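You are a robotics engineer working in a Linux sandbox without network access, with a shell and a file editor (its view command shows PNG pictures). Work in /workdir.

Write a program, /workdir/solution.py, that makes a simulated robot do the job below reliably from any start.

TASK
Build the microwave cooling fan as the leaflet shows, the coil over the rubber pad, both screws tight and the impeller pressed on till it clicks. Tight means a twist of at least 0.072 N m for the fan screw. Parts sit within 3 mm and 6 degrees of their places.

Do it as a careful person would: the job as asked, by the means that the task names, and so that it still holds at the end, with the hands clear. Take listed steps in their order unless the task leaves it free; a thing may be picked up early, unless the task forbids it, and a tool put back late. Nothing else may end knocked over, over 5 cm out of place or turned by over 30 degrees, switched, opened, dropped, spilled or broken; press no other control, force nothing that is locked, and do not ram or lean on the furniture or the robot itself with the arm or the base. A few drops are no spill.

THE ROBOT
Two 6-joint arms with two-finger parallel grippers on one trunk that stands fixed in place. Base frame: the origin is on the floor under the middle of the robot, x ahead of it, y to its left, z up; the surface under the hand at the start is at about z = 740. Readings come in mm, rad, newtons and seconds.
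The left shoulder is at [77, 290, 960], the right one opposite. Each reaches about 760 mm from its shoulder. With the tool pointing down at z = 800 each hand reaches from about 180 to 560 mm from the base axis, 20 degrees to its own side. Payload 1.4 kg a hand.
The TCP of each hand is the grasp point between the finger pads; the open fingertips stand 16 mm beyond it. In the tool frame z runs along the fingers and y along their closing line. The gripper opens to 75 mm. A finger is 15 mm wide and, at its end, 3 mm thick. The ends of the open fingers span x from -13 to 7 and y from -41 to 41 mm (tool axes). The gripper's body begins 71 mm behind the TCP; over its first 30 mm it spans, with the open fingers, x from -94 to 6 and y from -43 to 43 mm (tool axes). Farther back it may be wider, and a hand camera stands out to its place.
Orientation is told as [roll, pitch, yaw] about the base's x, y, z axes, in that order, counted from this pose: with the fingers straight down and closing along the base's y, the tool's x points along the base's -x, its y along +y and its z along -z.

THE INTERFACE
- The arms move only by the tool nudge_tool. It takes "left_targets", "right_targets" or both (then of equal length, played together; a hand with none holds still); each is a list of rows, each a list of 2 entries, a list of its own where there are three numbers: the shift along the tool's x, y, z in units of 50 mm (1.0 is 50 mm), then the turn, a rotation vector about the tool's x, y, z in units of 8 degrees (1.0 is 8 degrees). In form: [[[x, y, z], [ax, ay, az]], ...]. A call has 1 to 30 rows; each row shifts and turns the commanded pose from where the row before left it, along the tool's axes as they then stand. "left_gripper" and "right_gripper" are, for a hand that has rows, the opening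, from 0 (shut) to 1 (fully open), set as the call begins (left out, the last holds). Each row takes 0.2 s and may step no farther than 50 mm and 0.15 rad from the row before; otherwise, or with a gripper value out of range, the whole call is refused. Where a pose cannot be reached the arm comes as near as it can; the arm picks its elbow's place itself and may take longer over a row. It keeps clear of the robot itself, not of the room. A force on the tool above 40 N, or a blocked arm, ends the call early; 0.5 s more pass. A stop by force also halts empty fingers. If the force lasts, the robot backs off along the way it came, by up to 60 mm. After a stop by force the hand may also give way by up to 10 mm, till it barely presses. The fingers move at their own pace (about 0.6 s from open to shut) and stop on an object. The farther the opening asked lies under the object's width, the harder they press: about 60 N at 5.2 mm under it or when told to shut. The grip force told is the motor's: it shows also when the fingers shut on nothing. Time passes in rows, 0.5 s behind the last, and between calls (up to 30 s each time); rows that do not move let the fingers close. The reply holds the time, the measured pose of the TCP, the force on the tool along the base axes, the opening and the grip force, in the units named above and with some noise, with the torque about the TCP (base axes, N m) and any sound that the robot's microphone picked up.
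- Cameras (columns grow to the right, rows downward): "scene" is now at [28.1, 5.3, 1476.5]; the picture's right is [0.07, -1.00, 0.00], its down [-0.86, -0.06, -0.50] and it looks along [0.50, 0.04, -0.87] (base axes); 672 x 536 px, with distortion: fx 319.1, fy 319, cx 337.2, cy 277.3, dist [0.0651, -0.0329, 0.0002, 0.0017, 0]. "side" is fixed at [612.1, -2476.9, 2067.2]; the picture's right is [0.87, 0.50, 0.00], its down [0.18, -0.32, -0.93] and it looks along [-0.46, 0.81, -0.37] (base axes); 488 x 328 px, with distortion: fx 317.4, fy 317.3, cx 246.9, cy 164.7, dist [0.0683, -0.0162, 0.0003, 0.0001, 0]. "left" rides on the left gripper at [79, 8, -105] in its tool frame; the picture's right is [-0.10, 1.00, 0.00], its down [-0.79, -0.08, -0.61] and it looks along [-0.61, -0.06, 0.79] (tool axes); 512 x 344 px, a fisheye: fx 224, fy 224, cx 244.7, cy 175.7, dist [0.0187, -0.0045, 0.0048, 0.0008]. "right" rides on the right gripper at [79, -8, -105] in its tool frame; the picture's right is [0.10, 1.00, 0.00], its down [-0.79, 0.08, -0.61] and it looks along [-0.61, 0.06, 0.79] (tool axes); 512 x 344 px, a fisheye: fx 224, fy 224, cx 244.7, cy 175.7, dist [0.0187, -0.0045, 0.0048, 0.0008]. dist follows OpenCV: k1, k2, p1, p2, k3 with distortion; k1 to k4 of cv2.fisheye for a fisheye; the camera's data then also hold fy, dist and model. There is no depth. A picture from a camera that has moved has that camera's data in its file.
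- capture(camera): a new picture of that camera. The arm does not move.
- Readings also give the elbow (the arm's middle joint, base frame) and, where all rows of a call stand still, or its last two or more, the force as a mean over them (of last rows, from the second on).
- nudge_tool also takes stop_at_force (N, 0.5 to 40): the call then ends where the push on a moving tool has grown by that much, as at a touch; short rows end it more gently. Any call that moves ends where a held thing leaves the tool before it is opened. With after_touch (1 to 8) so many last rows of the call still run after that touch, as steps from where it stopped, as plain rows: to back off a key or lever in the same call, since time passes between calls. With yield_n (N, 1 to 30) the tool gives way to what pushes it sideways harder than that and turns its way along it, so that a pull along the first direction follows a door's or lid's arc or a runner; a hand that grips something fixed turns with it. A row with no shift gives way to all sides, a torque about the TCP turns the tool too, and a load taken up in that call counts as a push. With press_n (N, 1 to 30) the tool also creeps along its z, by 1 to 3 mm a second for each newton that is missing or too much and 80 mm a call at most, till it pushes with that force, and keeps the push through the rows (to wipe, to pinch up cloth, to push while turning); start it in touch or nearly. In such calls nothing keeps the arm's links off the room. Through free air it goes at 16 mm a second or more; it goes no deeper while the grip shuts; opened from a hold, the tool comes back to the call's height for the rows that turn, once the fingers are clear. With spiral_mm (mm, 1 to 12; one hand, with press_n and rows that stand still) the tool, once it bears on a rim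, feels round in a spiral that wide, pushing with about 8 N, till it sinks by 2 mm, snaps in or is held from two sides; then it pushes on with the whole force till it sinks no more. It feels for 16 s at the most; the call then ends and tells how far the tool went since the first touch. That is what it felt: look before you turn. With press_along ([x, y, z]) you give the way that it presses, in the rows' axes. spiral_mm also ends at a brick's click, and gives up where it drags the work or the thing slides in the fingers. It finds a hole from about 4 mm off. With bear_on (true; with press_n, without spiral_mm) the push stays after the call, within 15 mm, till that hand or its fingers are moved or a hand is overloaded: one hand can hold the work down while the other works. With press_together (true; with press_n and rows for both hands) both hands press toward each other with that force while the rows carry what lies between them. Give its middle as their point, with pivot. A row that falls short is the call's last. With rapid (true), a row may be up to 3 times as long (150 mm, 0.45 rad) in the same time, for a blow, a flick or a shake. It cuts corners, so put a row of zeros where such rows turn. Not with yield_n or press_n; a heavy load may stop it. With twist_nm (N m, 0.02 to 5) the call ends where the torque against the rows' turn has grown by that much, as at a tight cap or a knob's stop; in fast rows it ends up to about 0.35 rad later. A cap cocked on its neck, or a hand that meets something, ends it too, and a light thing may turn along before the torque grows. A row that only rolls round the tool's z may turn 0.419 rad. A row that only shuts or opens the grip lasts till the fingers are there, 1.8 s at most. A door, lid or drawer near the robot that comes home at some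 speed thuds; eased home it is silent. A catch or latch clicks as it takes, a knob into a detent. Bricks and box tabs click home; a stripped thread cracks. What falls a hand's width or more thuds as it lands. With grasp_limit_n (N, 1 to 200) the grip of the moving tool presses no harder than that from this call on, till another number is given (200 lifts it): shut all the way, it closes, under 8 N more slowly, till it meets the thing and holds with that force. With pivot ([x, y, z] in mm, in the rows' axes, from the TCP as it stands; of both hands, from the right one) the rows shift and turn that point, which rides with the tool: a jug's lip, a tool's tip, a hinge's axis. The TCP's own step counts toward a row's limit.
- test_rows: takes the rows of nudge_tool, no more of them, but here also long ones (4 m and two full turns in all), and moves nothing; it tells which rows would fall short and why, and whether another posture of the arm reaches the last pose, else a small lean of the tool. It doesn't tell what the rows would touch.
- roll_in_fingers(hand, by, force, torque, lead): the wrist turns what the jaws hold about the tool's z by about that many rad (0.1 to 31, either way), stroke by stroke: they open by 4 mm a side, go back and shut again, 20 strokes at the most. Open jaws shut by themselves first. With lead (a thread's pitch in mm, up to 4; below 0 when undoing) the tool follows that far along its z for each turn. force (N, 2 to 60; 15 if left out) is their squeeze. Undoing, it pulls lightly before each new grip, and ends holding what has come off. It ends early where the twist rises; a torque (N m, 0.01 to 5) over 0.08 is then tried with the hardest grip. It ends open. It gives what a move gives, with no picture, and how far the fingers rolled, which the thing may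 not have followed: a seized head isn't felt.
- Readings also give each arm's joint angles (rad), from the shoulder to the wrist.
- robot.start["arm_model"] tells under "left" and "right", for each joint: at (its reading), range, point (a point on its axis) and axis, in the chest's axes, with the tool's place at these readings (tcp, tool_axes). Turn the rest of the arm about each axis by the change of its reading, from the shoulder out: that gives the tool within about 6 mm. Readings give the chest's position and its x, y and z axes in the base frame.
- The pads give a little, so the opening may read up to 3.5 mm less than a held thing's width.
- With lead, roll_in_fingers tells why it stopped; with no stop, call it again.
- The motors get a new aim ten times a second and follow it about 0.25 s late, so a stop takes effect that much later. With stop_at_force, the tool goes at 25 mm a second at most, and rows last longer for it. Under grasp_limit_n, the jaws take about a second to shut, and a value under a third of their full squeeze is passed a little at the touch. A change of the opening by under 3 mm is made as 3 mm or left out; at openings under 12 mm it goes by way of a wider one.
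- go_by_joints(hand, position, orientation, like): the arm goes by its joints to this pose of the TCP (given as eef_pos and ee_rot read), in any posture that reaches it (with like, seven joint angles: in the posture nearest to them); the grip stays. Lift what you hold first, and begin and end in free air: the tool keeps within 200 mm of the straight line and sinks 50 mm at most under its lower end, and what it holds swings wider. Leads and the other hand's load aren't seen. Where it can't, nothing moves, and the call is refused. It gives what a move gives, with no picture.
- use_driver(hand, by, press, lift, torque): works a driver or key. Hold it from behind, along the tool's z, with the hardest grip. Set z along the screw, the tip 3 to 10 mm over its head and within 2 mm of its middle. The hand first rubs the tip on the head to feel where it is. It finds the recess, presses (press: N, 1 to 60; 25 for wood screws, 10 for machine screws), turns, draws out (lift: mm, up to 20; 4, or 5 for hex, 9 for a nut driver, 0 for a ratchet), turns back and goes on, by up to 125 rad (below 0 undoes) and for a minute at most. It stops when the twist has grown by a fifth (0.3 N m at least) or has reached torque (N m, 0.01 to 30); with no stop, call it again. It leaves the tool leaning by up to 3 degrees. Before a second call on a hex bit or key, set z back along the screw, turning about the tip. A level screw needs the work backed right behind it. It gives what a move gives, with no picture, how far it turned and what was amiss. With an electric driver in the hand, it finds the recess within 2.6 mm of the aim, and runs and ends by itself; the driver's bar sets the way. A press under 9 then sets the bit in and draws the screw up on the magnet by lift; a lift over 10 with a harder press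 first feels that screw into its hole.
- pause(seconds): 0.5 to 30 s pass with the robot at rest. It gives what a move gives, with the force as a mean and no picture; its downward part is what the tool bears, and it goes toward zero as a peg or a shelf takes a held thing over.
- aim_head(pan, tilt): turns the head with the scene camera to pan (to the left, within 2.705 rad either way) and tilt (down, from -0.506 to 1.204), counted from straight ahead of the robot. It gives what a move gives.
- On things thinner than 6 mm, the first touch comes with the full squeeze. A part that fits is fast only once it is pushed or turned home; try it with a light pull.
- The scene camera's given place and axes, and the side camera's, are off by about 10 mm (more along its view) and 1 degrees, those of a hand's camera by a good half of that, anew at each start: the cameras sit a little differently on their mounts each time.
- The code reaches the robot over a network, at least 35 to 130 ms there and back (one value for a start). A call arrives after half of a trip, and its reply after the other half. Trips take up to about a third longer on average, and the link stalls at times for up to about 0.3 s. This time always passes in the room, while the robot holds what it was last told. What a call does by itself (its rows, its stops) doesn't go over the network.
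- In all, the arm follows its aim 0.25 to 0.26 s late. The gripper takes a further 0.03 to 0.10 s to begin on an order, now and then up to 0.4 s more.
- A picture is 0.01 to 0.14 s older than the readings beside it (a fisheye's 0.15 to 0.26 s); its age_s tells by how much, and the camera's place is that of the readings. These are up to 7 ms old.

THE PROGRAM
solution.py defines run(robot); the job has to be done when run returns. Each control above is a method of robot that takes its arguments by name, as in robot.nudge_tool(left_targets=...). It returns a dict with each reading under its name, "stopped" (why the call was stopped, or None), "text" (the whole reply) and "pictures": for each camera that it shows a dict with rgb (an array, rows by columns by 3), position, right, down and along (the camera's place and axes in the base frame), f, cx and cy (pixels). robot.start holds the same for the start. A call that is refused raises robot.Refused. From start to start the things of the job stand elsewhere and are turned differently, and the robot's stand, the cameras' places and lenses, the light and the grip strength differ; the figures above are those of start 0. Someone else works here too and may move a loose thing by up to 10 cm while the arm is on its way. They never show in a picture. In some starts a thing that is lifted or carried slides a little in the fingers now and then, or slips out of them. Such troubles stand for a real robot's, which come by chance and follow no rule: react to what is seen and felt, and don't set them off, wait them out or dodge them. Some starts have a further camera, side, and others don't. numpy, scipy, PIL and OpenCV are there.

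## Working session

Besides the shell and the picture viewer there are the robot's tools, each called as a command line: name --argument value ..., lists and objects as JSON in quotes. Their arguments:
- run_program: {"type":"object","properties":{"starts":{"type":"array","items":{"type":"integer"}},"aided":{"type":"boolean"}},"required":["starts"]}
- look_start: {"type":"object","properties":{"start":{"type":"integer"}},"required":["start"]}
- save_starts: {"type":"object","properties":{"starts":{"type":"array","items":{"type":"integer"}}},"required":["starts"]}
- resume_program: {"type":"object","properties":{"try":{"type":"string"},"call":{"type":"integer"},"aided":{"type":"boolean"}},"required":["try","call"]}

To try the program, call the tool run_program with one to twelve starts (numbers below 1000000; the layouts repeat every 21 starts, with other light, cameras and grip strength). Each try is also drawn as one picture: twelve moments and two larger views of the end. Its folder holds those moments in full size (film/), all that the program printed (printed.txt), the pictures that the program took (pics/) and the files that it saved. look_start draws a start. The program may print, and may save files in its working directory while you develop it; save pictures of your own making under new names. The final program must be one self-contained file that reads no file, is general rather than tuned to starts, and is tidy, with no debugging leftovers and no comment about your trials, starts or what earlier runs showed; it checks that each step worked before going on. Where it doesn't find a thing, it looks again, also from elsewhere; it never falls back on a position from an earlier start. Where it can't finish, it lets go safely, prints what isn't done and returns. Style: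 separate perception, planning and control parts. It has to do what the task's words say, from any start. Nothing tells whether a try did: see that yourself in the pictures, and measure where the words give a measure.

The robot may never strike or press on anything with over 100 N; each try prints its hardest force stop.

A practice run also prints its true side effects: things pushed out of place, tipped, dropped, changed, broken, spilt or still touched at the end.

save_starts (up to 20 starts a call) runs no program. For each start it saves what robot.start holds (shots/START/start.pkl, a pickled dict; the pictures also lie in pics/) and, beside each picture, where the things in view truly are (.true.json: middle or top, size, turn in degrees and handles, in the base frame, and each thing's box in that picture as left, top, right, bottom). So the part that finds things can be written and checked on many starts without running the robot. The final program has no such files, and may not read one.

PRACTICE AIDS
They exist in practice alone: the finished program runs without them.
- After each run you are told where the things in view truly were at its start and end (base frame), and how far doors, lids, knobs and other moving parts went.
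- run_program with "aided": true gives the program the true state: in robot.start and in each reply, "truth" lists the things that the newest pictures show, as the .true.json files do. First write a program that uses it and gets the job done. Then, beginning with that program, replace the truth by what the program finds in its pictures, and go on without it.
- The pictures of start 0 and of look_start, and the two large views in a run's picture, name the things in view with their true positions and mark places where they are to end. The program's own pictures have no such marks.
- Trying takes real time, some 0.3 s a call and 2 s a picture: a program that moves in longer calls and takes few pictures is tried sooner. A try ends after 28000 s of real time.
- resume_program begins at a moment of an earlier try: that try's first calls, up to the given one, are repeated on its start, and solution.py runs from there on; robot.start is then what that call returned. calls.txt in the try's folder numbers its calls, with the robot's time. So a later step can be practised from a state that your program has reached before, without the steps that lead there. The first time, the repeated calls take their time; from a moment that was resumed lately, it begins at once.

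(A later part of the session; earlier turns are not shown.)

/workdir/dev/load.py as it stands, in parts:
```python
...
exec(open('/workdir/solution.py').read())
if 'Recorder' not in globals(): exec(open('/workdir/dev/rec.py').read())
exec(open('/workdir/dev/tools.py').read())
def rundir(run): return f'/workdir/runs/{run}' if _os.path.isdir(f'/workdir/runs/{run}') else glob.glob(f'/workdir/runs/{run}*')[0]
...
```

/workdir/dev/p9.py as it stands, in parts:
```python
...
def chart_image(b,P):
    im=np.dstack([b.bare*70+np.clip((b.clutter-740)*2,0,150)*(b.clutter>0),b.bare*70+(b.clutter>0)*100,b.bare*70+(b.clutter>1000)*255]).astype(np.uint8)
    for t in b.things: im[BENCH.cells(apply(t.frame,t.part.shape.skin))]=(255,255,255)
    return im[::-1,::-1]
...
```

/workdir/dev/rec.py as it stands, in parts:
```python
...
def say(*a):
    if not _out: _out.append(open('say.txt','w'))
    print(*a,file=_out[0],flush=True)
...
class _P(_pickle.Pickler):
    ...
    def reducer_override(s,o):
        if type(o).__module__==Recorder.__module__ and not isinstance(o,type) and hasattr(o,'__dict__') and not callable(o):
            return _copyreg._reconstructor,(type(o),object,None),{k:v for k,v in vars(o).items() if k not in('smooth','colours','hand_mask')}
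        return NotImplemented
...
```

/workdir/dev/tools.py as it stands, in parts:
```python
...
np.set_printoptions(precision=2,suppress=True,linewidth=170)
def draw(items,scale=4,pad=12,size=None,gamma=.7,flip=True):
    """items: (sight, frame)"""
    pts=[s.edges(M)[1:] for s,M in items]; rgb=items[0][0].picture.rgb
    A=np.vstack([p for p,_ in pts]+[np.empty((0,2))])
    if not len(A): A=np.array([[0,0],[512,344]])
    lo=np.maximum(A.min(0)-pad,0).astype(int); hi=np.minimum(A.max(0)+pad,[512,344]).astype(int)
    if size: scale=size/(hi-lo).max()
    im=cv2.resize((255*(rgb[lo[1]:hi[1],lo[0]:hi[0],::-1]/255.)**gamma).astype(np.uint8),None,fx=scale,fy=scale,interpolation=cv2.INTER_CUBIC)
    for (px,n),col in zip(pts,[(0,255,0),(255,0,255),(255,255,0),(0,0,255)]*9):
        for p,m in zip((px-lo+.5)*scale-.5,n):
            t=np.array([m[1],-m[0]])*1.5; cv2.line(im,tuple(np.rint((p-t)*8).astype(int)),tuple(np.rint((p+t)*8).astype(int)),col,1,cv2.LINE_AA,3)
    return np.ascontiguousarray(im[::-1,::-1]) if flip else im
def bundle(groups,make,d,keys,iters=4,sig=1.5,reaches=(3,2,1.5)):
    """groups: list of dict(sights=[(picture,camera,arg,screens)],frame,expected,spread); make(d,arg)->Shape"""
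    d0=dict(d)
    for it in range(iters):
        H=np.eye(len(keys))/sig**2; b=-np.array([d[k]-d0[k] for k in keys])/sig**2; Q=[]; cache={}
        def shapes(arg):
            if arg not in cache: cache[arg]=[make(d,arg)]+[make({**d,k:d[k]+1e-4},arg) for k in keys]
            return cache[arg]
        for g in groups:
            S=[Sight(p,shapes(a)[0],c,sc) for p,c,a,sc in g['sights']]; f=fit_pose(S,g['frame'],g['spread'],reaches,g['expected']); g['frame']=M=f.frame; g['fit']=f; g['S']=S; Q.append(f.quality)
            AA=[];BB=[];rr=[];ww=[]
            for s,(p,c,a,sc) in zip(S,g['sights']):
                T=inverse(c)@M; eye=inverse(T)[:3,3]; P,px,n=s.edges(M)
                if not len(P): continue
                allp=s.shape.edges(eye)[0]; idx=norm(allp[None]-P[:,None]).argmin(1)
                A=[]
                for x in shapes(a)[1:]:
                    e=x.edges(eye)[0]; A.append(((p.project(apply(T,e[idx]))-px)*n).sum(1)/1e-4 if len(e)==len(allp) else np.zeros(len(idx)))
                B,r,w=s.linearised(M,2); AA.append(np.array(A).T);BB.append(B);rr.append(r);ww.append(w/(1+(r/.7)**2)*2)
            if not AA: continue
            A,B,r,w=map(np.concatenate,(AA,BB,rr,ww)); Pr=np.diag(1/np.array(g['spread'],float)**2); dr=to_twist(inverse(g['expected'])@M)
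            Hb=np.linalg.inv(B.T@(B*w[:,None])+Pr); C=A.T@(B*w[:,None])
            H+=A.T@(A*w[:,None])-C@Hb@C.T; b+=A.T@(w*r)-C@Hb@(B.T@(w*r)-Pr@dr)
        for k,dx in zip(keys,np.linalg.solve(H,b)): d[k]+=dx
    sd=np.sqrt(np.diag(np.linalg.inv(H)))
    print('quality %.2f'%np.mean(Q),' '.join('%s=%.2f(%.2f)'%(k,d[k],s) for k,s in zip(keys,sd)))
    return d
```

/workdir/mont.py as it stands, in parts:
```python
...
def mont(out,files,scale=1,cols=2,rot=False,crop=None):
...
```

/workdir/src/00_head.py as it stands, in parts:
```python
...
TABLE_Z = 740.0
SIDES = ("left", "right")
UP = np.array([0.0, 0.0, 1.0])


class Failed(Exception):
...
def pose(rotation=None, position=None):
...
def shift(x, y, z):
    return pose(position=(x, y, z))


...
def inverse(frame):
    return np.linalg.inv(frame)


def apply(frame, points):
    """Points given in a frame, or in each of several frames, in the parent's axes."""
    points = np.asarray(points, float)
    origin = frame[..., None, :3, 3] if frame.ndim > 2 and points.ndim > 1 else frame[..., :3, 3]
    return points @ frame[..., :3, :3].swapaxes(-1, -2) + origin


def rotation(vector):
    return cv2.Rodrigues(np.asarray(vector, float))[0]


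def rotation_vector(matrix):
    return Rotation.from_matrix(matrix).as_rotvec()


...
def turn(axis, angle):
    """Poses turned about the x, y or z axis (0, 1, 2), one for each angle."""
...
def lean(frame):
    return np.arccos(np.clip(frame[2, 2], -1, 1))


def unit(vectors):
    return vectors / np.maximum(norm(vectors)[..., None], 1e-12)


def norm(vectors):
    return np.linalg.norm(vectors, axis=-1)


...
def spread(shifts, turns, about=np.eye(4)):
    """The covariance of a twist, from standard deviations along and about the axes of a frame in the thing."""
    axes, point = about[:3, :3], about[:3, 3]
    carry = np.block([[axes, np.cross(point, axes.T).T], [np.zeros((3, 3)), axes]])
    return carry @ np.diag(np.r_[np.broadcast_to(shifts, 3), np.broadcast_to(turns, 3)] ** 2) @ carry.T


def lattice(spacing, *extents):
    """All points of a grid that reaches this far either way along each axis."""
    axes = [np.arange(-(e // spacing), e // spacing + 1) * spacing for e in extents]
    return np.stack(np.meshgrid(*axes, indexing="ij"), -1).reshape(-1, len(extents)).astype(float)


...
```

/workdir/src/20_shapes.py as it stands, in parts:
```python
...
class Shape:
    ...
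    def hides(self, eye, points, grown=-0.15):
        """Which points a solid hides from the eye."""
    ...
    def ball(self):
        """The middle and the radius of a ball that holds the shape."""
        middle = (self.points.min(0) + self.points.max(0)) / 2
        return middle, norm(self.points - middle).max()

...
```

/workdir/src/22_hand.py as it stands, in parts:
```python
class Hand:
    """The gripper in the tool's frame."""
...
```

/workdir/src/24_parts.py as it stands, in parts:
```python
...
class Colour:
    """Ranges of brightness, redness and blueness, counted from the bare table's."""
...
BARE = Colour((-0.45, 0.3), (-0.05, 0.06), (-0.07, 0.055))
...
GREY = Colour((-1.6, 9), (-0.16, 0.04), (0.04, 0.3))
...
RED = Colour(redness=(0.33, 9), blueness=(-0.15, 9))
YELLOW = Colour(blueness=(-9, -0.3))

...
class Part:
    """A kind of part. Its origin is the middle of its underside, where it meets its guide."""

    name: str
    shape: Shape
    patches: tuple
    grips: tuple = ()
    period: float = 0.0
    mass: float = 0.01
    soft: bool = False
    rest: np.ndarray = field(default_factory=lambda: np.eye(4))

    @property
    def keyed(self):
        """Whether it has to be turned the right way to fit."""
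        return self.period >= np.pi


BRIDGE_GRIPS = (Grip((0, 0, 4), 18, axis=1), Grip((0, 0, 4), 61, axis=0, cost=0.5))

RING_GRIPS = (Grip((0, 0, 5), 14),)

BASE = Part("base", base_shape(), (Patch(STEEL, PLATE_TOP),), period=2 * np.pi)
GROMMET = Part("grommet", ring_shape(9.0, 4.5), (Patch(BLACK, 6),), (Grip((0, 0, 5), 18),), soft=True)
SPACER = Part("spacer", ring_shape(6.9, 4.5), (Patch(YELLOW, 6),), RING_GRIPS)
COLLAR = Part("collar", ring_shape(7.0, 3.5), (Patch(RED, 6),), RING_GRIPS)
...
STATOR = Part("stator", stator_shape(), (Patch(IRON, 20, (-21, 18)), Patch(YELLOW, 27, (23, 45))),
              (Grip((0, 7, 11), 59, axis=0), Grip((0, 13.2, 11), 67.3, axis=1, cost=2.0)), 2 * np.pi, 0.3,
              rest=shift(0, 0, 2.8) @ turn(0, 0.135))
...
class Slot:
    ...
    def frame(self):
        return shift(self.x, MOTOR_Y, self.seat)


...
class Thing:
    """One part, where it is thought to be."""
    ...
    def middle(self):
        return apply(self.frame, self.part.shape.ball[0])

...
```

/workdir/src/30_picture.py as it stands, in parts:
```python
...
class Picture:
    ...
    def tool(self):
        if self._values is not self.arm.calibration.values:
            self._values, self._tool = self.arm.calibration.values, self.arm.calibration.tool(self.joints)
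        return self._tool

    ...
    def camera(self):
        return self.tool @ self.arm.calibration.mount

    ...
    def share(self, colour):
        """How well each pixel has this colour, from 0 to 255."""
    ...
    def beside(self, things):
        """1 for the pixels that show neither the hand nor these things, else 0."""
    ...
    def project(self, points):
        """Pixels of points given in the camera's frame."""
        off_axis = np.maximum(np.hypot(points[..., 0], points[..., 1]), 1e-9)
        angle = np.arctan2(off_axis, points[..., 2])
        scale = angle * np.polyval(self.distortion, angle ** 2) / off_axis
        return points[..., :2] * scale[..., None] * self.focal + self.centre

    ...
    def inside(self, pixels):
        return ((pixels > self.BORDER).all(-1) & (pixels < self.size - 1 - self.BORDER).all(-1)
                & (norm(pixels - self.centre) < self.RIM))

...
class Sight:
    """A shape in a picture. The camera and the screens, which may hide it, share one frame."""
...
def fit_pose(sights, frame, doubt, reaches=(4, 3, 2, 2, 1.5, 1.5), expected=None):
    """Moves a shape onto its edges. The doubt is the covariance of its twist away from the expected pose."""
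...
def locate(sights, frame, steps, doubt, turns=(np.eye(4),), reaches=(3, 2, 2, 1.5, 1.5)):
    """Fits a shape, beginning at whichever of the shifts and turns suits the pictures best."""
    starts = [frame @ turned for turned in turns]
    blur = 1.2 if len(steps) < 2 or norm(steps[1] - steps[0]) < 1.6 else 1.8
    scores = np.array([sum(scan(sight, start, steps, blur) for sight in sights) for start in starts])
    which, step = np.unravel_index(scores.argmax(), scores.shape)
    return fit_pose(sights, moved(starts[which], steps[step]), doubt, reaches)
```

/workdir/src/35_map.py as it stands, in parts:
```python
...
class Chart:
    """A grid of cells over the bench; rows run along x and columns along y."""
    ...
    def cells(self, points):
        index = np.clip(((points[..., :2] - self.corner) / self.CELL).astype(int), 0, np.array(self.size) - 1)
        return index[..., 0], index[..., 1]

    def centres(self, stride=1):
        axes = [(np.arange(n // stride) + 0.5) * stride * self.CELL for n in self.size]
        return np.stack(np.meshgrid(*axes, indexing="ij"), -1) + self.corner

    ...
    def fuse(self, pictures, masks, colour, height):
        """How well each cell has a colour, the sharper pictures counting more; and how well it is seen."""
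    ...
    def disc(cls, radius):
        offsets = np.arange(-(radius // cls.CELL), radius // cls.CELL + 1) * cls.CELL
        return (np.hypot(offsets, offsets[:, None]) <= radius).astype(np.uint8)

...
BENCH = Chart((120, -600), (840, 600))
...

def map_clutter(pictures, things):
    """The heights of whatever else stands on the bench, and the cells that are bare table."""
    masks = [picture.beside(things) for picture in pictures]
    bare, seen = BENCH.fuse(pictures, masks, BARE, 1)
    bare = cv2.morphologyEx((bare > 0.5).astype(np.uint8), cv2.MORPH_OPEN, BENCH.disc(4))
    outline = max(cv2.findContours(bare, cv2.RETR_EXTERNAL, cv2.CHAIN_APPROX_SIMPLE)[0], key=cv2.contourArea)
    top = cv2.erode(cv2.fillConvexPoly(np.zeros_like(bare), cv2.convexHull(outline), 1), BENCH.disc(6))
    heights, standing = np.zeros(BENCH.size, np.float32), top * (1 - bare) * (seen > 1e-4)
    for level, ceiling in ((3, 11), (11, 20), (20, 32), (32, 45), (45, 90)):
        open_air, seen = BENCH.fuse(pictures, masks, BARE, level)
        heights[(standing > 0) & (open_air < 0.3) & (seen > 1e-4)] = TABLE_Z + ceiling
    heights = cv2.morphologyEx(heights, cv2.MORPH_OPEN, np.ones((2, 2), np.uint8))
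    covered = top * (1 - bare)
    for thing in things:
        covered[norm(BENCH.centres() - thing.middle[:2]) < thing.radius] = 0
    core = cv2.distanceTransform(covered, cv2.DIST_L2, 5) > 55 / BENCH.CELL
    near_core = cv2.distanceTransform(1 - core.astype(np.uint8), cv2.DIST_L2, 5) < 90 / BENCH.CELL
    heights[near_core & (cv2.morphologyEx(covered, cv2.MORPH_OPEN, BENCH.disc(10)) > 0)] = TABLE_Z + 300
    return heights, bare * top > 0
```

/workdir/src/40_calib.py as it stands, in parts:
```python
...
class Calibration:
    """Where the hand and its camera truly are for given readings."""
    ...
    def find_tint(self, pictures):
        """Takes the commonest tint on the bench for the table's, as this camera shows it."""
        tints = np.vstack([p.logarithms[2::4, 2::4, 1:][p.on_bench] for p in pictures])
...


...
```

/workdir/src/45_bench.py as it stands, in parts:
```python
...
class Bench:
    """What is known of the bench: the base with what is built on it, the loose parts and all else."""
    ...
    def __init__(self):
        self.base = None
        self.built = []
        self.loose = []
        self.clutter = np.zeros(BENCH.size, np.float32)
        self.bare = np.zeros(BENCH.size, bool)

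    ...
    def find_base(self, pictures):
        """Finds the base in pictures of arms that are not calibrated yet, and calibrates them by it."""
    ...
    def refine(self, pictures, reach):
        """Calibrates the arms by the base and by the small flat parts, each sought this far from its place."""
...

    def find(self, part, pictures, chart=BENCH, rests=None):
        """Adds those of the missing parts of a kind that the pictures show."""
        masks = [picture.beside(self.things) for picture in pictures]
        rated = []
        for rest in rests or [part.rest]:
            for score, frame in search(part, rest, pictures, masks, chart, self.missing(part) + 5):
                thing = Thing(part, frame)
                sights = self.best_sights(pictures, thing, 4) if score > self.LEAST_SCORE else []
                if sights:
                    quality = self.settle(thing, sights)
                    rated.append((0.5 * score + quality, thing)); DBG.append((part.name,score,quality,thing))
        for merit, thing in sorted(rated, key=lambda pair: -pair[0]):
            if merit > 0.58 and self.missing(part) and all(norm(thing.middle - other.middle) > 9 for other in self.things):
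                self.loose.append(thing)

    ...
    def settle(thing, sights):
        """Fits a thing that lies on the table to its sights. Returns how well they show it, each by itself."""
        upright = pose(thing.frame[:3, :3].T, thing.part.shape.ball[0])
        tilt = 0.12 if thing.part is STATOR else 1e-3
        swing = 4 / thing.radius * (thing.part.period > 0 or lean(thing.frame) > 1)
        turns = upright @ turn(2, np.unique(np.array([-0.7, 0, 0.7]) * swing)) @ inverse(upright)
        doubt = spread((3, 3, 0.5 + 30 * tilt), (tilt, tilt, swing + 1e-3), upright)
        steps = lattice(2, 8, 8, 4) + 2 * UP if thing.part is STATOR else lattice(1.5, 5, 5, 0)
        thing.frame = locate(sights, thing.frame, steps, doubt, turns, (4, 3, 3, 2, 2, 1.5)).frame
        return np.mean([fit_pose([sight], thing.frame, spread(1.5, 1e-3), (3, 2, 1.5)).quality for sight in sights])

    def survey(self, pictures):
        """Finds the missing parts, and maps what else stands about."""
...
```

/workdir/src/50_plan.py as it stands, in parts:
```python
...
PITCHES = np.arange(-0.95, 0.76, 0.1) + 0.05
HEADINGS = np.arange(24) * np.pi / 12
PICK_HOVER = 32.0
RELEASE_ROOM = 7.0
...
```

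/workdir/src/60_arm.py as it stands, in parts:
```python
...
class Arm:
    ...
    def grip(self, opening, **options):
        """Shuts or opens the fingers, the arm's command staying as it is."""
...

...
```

View /workdir/v/a.png

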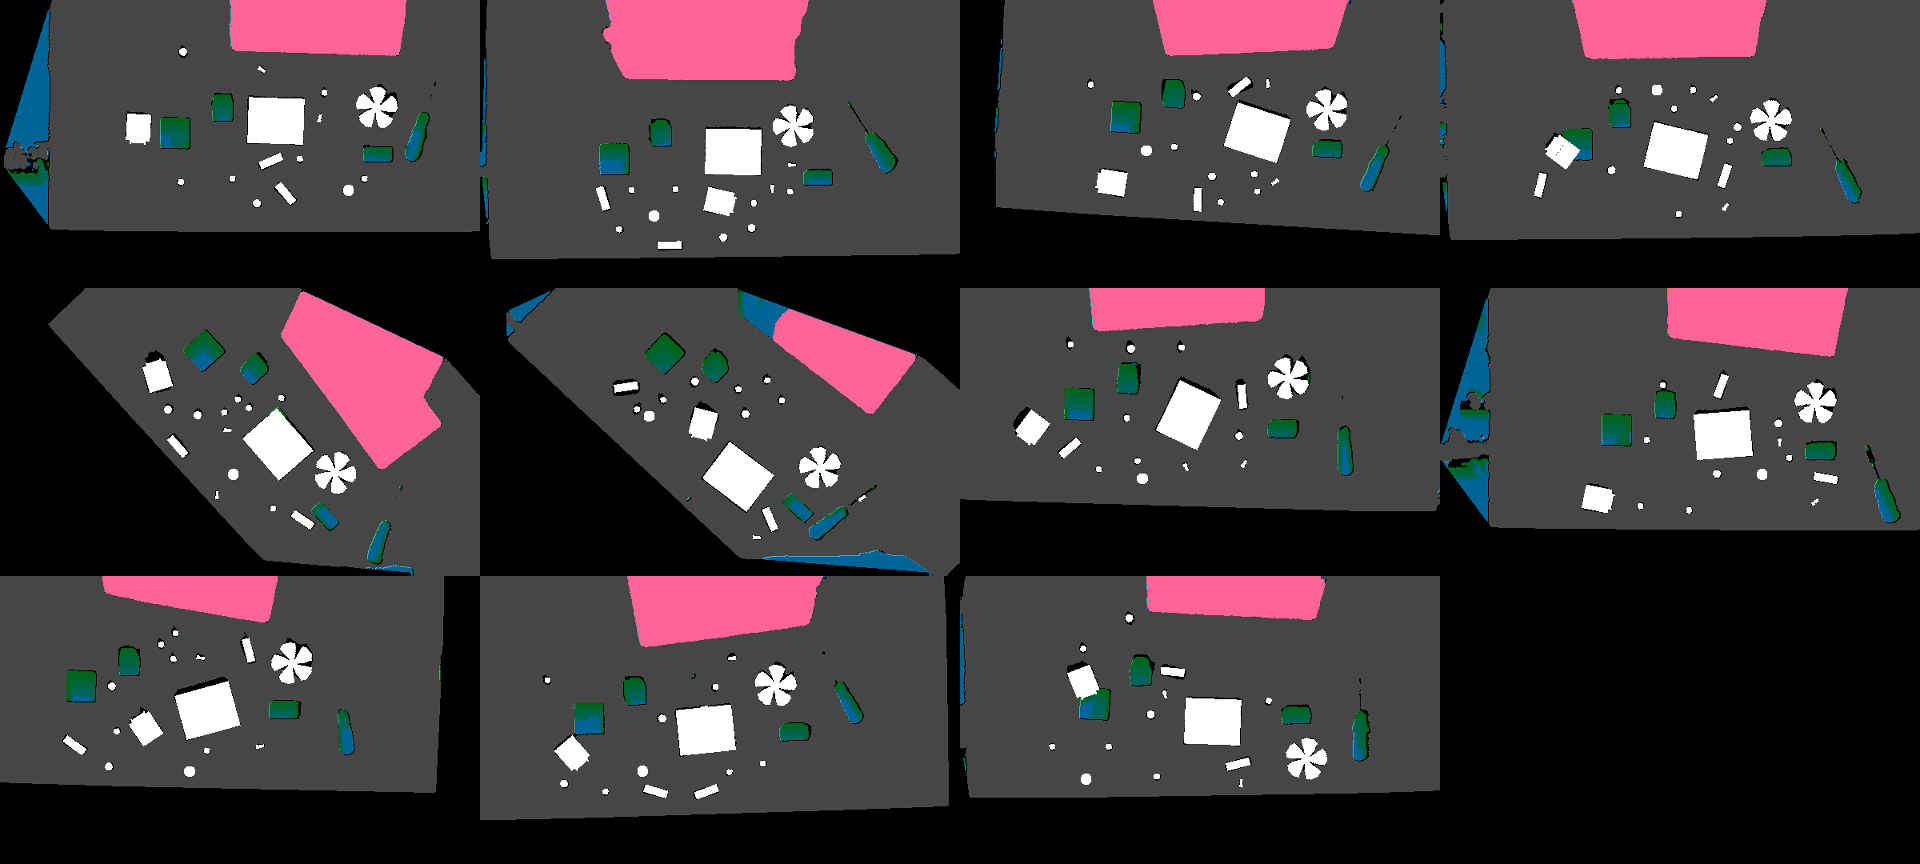

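```bash
cd /workdir; python - <<'E'
s=open('src/35_map.py').read()
s=s[:s.index('def map_clutter')]+'''def map_clutter(pictures, things):
    """The heights of whatever else stands on the bench, and the cells that are bare table."""
    masks = [picture.beside(things) for picture in pictures]
    bare, seen = BENCH.fuse(pictures, masks, BARE, 1)
    bare = opened(bare > 0.5, 4)
    outline = max(cv2.findContours(opened(bare, 16), cv2.RETR_EXTERNAL, cv2.CHAIN_APPROX_SIMPLE)[0], key=cv2.contourArea)
    top = cv2.erode(cv2.fillConvexPoly(np.zeros_like(bare), cv2.convexHull(outline), 1), BENCH.disc(6))
    heights, standing = np.zeros(BENCH.size, np.float32), (top > bare) & (seen > 1e-4)
    for level, ceiling in ((3, 11), (11, 20), (20, 32)):
        open_air, seen = BENCH.fuse(pictures, masks, BARE, level)
        heights[standing & (open_air < 0.3) & (seen > 1e-4)] = TABLE_Z + ceiling
    heights = cv2.morphologyEx(heights, cv2.MORPH_OPEN, np.ones((2, 2), np.uint8))
    wooden = cv2.dilate(opened(BENCH.fuse(pictures, masks, WOOD, 10)[0] > 0.4, 4), BENCH.disc(6)) > 0
    heights[wooden] = np.minimum(heights[wooden], TABLE_Z + 19)
    heights[find_leaflet(pictures, bare, top, things)] = TABLE_Z + 300
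    return heights, bare * top > 0


def find_leaflet(pictures, bare, top, things):
    """The cells that the leaflet stands on or hides: a wide pale stretch within the table's outline."""
    covered = 1 - bare
    for thing in things:
        covered[norm(BENCH.centres() - thing.middle[:2]) < thing.radius] = 0
    pale = cv2.blur(BENCH.fuse(pictures, [picture.clear for picture in pictures], GREY, 1)[0], (25, 25)) > 0.4
    core = (depth_inside(covered) > 58) & (top > 0) & pale
    return (depth_inside(~core) < 100) & (opened(covered, 10) > 0)


def opened(cells, radius):
    return cv2.morphologyEx(cells.astype(np.uint8), cv2.MORPH_OPEN, Chart.disc(radius))


def depth_inside(cells):
    """How far (mm) each cell lies inside a region."""
    return Chart.CELL * cv2.distanceTransform(cells.astype(np.uint8), cv2.DIST_L2, 5)
'''
open('src/35_map.py','w').write(s)
s=open('src/24_parts.py').read()
s=s.replace("YELLOW = ","WOOD = Colour((-0.8, 0.4), (0.08, 0.3), (-0.45, -0.1))\nYELLOW = ")
s=s.replace('''    @property
    def radius(self):
        return self.part.shape.ball[1]
''','''    @property
    def radius(self):
        return self.part.shape.ball[1]

    @property
    def upright(self):
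        """A frame in the thing, at its middle, with the axes of the room."""
        return pose(self.frame[:3, :3].T, self.part.shape.ball[0])

    def swung(self, angles):
        """Twists of the thing about the vertical through its middle."""
        return self.upright @ turn(2, angles) @ inverse(self.upright)
''')
open('src/24_parts.py','w').write(s)

s=open('src/45_bench.py').read()
s=s.replace('''        self.loose = []
''','''        self.loose = []
        self.vacated = []
''',1)
s=s.replace("def find(self, part, pictures, chart=BENCH, rests=None):","def find(self, part, pictures, chart=BENCH, rests=None, ignored=()):").replace("picture.beside(self.things) for picture in pictures]\n        rated","picture.beside([*self.things, *ignored]) for picture in pictures]\n        rated")
s=s.replace("; DBG.append((part.name,score,quality,thing))","\n                    DBG.append((part.name,score,quality,thing)) #DBG").replace("DBG=[]\n","")
i=s.index('        upright = pose(thing.frame'); j=s.index('        thing.frame = locate(sights, thing.frame, steps')
s=s[:i]+'''        tilt = 0.12 if thing.part is STATOR else 1e-3
        swing = 4 / thing.radius * (thing.part.period > 0 or lean(thing.frame) > 1)
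        turns = thing.swung(np.unique(np.array([-0.7, 0, 0.7]) * swing))
        doubt = spread((3, 3, 0.5 + 30 * tilt), (tilt, tilt, swing + 1e-3), thing.upright)
        steps = lattice(2, 8, 8, 4) + 2 * UP if thing.part is STATOR else lattice(1.5, 5, 5, 0)
'''+s[j:]
s+='''
    def remove(self, thing):
        """Notes that a loose thing is no longer where it was."""
        self.loose.remove(thing)
        self.vacated.append(Thing(thing.part, thing.frame))

    def resight(self, thing, picture, reach=9.0):
        """A loose thing's pose by a close picture, or None if it is not there."""
        lying, large = lean(thing.frame) > 1, thing.radius > 20
        tilt = 0.05 if thing.part is STATOR else 0.012 if large else 1e-3
        swing = 0.3 if lying else 0.1 * (thing.part.period > 0)
        angles = HEADINGS if lying and reach > 5 else np.unique(swing * np.arange(-2, 3) / 2)
        doubt = spread((4, 4, 3 if large else 0.5), (tilt, tilt, swing + 1e-3), thing.upright)
        sight, steps = self.sight(picture, thing), lattice(1.0, reach, reach, 0)
        fits = [locate([sight], thing.frame, steps, doubt, thing.swung(half)) for half in np.array_split(angles, 1 + 3 * (len(angles) > 5))]
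        fit = max(fits, key=lambda fit: fit.quality)
        colour = colour_shown(sight, Thing(thing.part, fit.frame))
        seen('resight '+thing.part.name, sight, fit, thing.frame, 'colour %.2f'%colour, [round(f.quality,2) for f in fits]) #DBG
        return fit.frame if fit.quality > 0.45 and colour > 0.3 else None

    def sight_base(self, picture, held=None):
        """The base's pose as this picture shows it, with the arm's error at that posture; or None."""
        sight = self.sight(picture, self.base, held)
        fit = locate([sight], self.base.frame, lattice(1.5, 6, 6, 0), spread(4, 0.02), reaches=(5, 4, 3, 2, 2, 1.5, 1.5))
        seen('base', sight, fit, self.base.frame) #DBG
        return fit.frame if fit.quality > 0.55 and fit.count > 50 else None

    def sight_built(self, picture, part, frame, doubt, held=None, steps=np.zeros((1, 3))):
        """Fits a part of the assembly that is expected at this pose."""
        sight = self.sight(picture, Thing(part, frame), held)
        fit = locate([sight], frame, steps, doubt)
        seen('built '+part.name, sight, fit, frame) #DBG
        return fit


def colour_shown(sight, thing):
    """How much of a thing's visible skin has one of its colours."""
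    picture, shape = sight.picture, thing.part.shape
    points = shape.skin[::1 + len(shape.skin) // 1500]
    points = points[~shape.hides(apply(inverse(thing.frame), sight.camera[:3, 3]), points, -1.1)]
    pixels = picture.project(apply(inverse(sight.camera) @ thing.frame, points))
    columns, rows = np.rint(pixels[picture.inside(pixels)]).astype(int).T
    shares = np.maximum.reduce([picture.share(patch.colour) for patch in thing.part.patches])[rows, columns]
    clear = picture.clear[rows, columns]
    return (shares * clear / 255).sum() / (clear.sum() + 5)


@dataclass(eq=False)
class Load:
    """A part in a hand, with its pose in the tool's frame."""

    part: Part
    grip: Grip
    in_hand: np.ndarray

    def __post_init__(self):
        """The pads centre the part and square it up."""
        axes, closing = self.in_hand[:3, :3], np.array([0.0, 1.0, 0.0])
        across = unit(closing - axes[1, 2] * axes[:, 2]) if self.grip.axis is None else axes[:, self.grip.axis]
        point = apply(self.in_hand, self.grip.point)
        squaring = rotation(np.cross(across * np.sign(across[1]), closing))
        self.in_hand = pose(squaring, point * (1, 0, 1)) @ shift(*-point) @ self.in_hand

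    def at(self, tool):
        return Thing(self.part, tool @ self.in_hand)

    @property
    def points(self):
        skin = self.part.shape.skin
        return apply(self.in_hand, skin[::1 + len(skin) // 400])

    def resight(self, picture):
        """Follows the part where it has slid or swung between the pads."""
        sight = Sight(picture, self.part.shape, picture.arm.calibration.mount, [(Hand.shape(round(picture.opening, 1)), np.eye(4))])
        down = unit(-picture.tool[2, :3] * (1, 0, 1))
        axes = self.in_hand[:3, :3].T @ np.c_[np.cross((0, 1, 0), down), (0, 1, 0), down]
        doubt = spread((0.4, 0.2, 1.2), (0.008, 0.04, 0.008), pose(axes, self.grip.point))
        swings = pose(axes, self.grip.point) @ turn(1, np.arange(-2, 3) * 0.07) @ inverse(pose(axes, self.grip.point))
        fit = fit_pose([sight], self.in_hand, doubt, (3, 2, 2, 1.5, 1.5))
        slid = locate([sight], self.in_hand, np.arange(-2, 9)[:, None] * down, doubt, swings)
        best = slid if slid.quality > fit.quality + 0.05 else fit
        seen('held '+self.part.name, sight, best, self.in_hand, 'slid' if best is slid else '', best.frame[:3,3]) #DBG
        self.in_hand = best.frame
'''
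open('src/45_bench.py','w').write(s)
s=open('src/50_plan.py').read().replace("HEADINGS = np.arange(24) * np.pi / 12\n",""); open('src/50_plan.py','w').write(s)
s=open('src/00_head.py').read().replace("UP = np.array([0.0, 0.0, 1.0])\n","UP = np.array([0.0, 0.0, 1.0])\nHEADINGS = np.arange(24) * np.pi / 12\n"); open('src/00_head.py','w').write(s)
s=open('dev/rec.py').read()
s+='''
DBG=[]; SEEN=[]; ROBOT=[]
def now(): return '[%d]'%len(ROBOT[0].log) if ROBOT else ''
def seen(tag,sight,fit,before,*more):
    if not ROBOT: return
    d=fit.frame[:3,3]-before[:3,3]; r=rotation_vector(fit.frame[:3,:3]@before[:3,:3].T)
    say('   ',now(),tag,'q%.2f n%d'%(fit.quality,fit.count),'d',d.round(1),(r*1e3).round().astype(int),*more)
    im=draw([(sight,fit.frame)],size=300,pad=14); cv2.putText(im,now()+tag,(2,12),0,.42,(0,0,255),1); _os.makedirs('seen',exist_ok=True); SEEN.append(tag); cv2.imwrite('seen/%03d_%03d.jpg'%(len(ROBOT[0].log),len(SEEN)),im)
'''
t=open('dev/tools.py').read(); s+=t[t.index('def draw'):t.index('def bundle')]
s=s.replace("('smooth','colours','hand_mask')","('tones','clear','skin','ball')")
open('dev/rec.py','w').write(s)
E
cat > dev/p11.py <<'E'
exec(open('/workdir/dev/p9.py').read().split("if __name__=='__main__':\n  ims")[0])
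ims=[]
for k in range(11):
    arms,P,T=ck(f'016_start{k}','survey'); F=[p for p in P if p.tag in('first','park')]
    for p in P: p._values=None
    for a in arms.values(): a.calibration.values=Calibration.USUAL.copy(); a.calibration.find_tint([p for p in F if p.arm is a])
    b=Bench(); b.find_base(F); b.refine(F,16); c=Bench(); c.base=b.base; c.clutter,c.bare=map_clutter(F,c.things); b.refine(P,8); b.survey(P); b.refine(P,2); b.clutter,b.bare=map_clutter(P,b.things)
    _P(open(f'runs/016_start{k}/ck_bench.pkl','wb')).dump((arms,b,T))
    if k in(0,4,5,7): ims+=[chart_image(c,P),chart_image(b,P)]
mont('v/a.png',ims,.6,4)
E
./build.sh; rm -f v/a.png; python dev/p11.py
```

```text
(no output)
```

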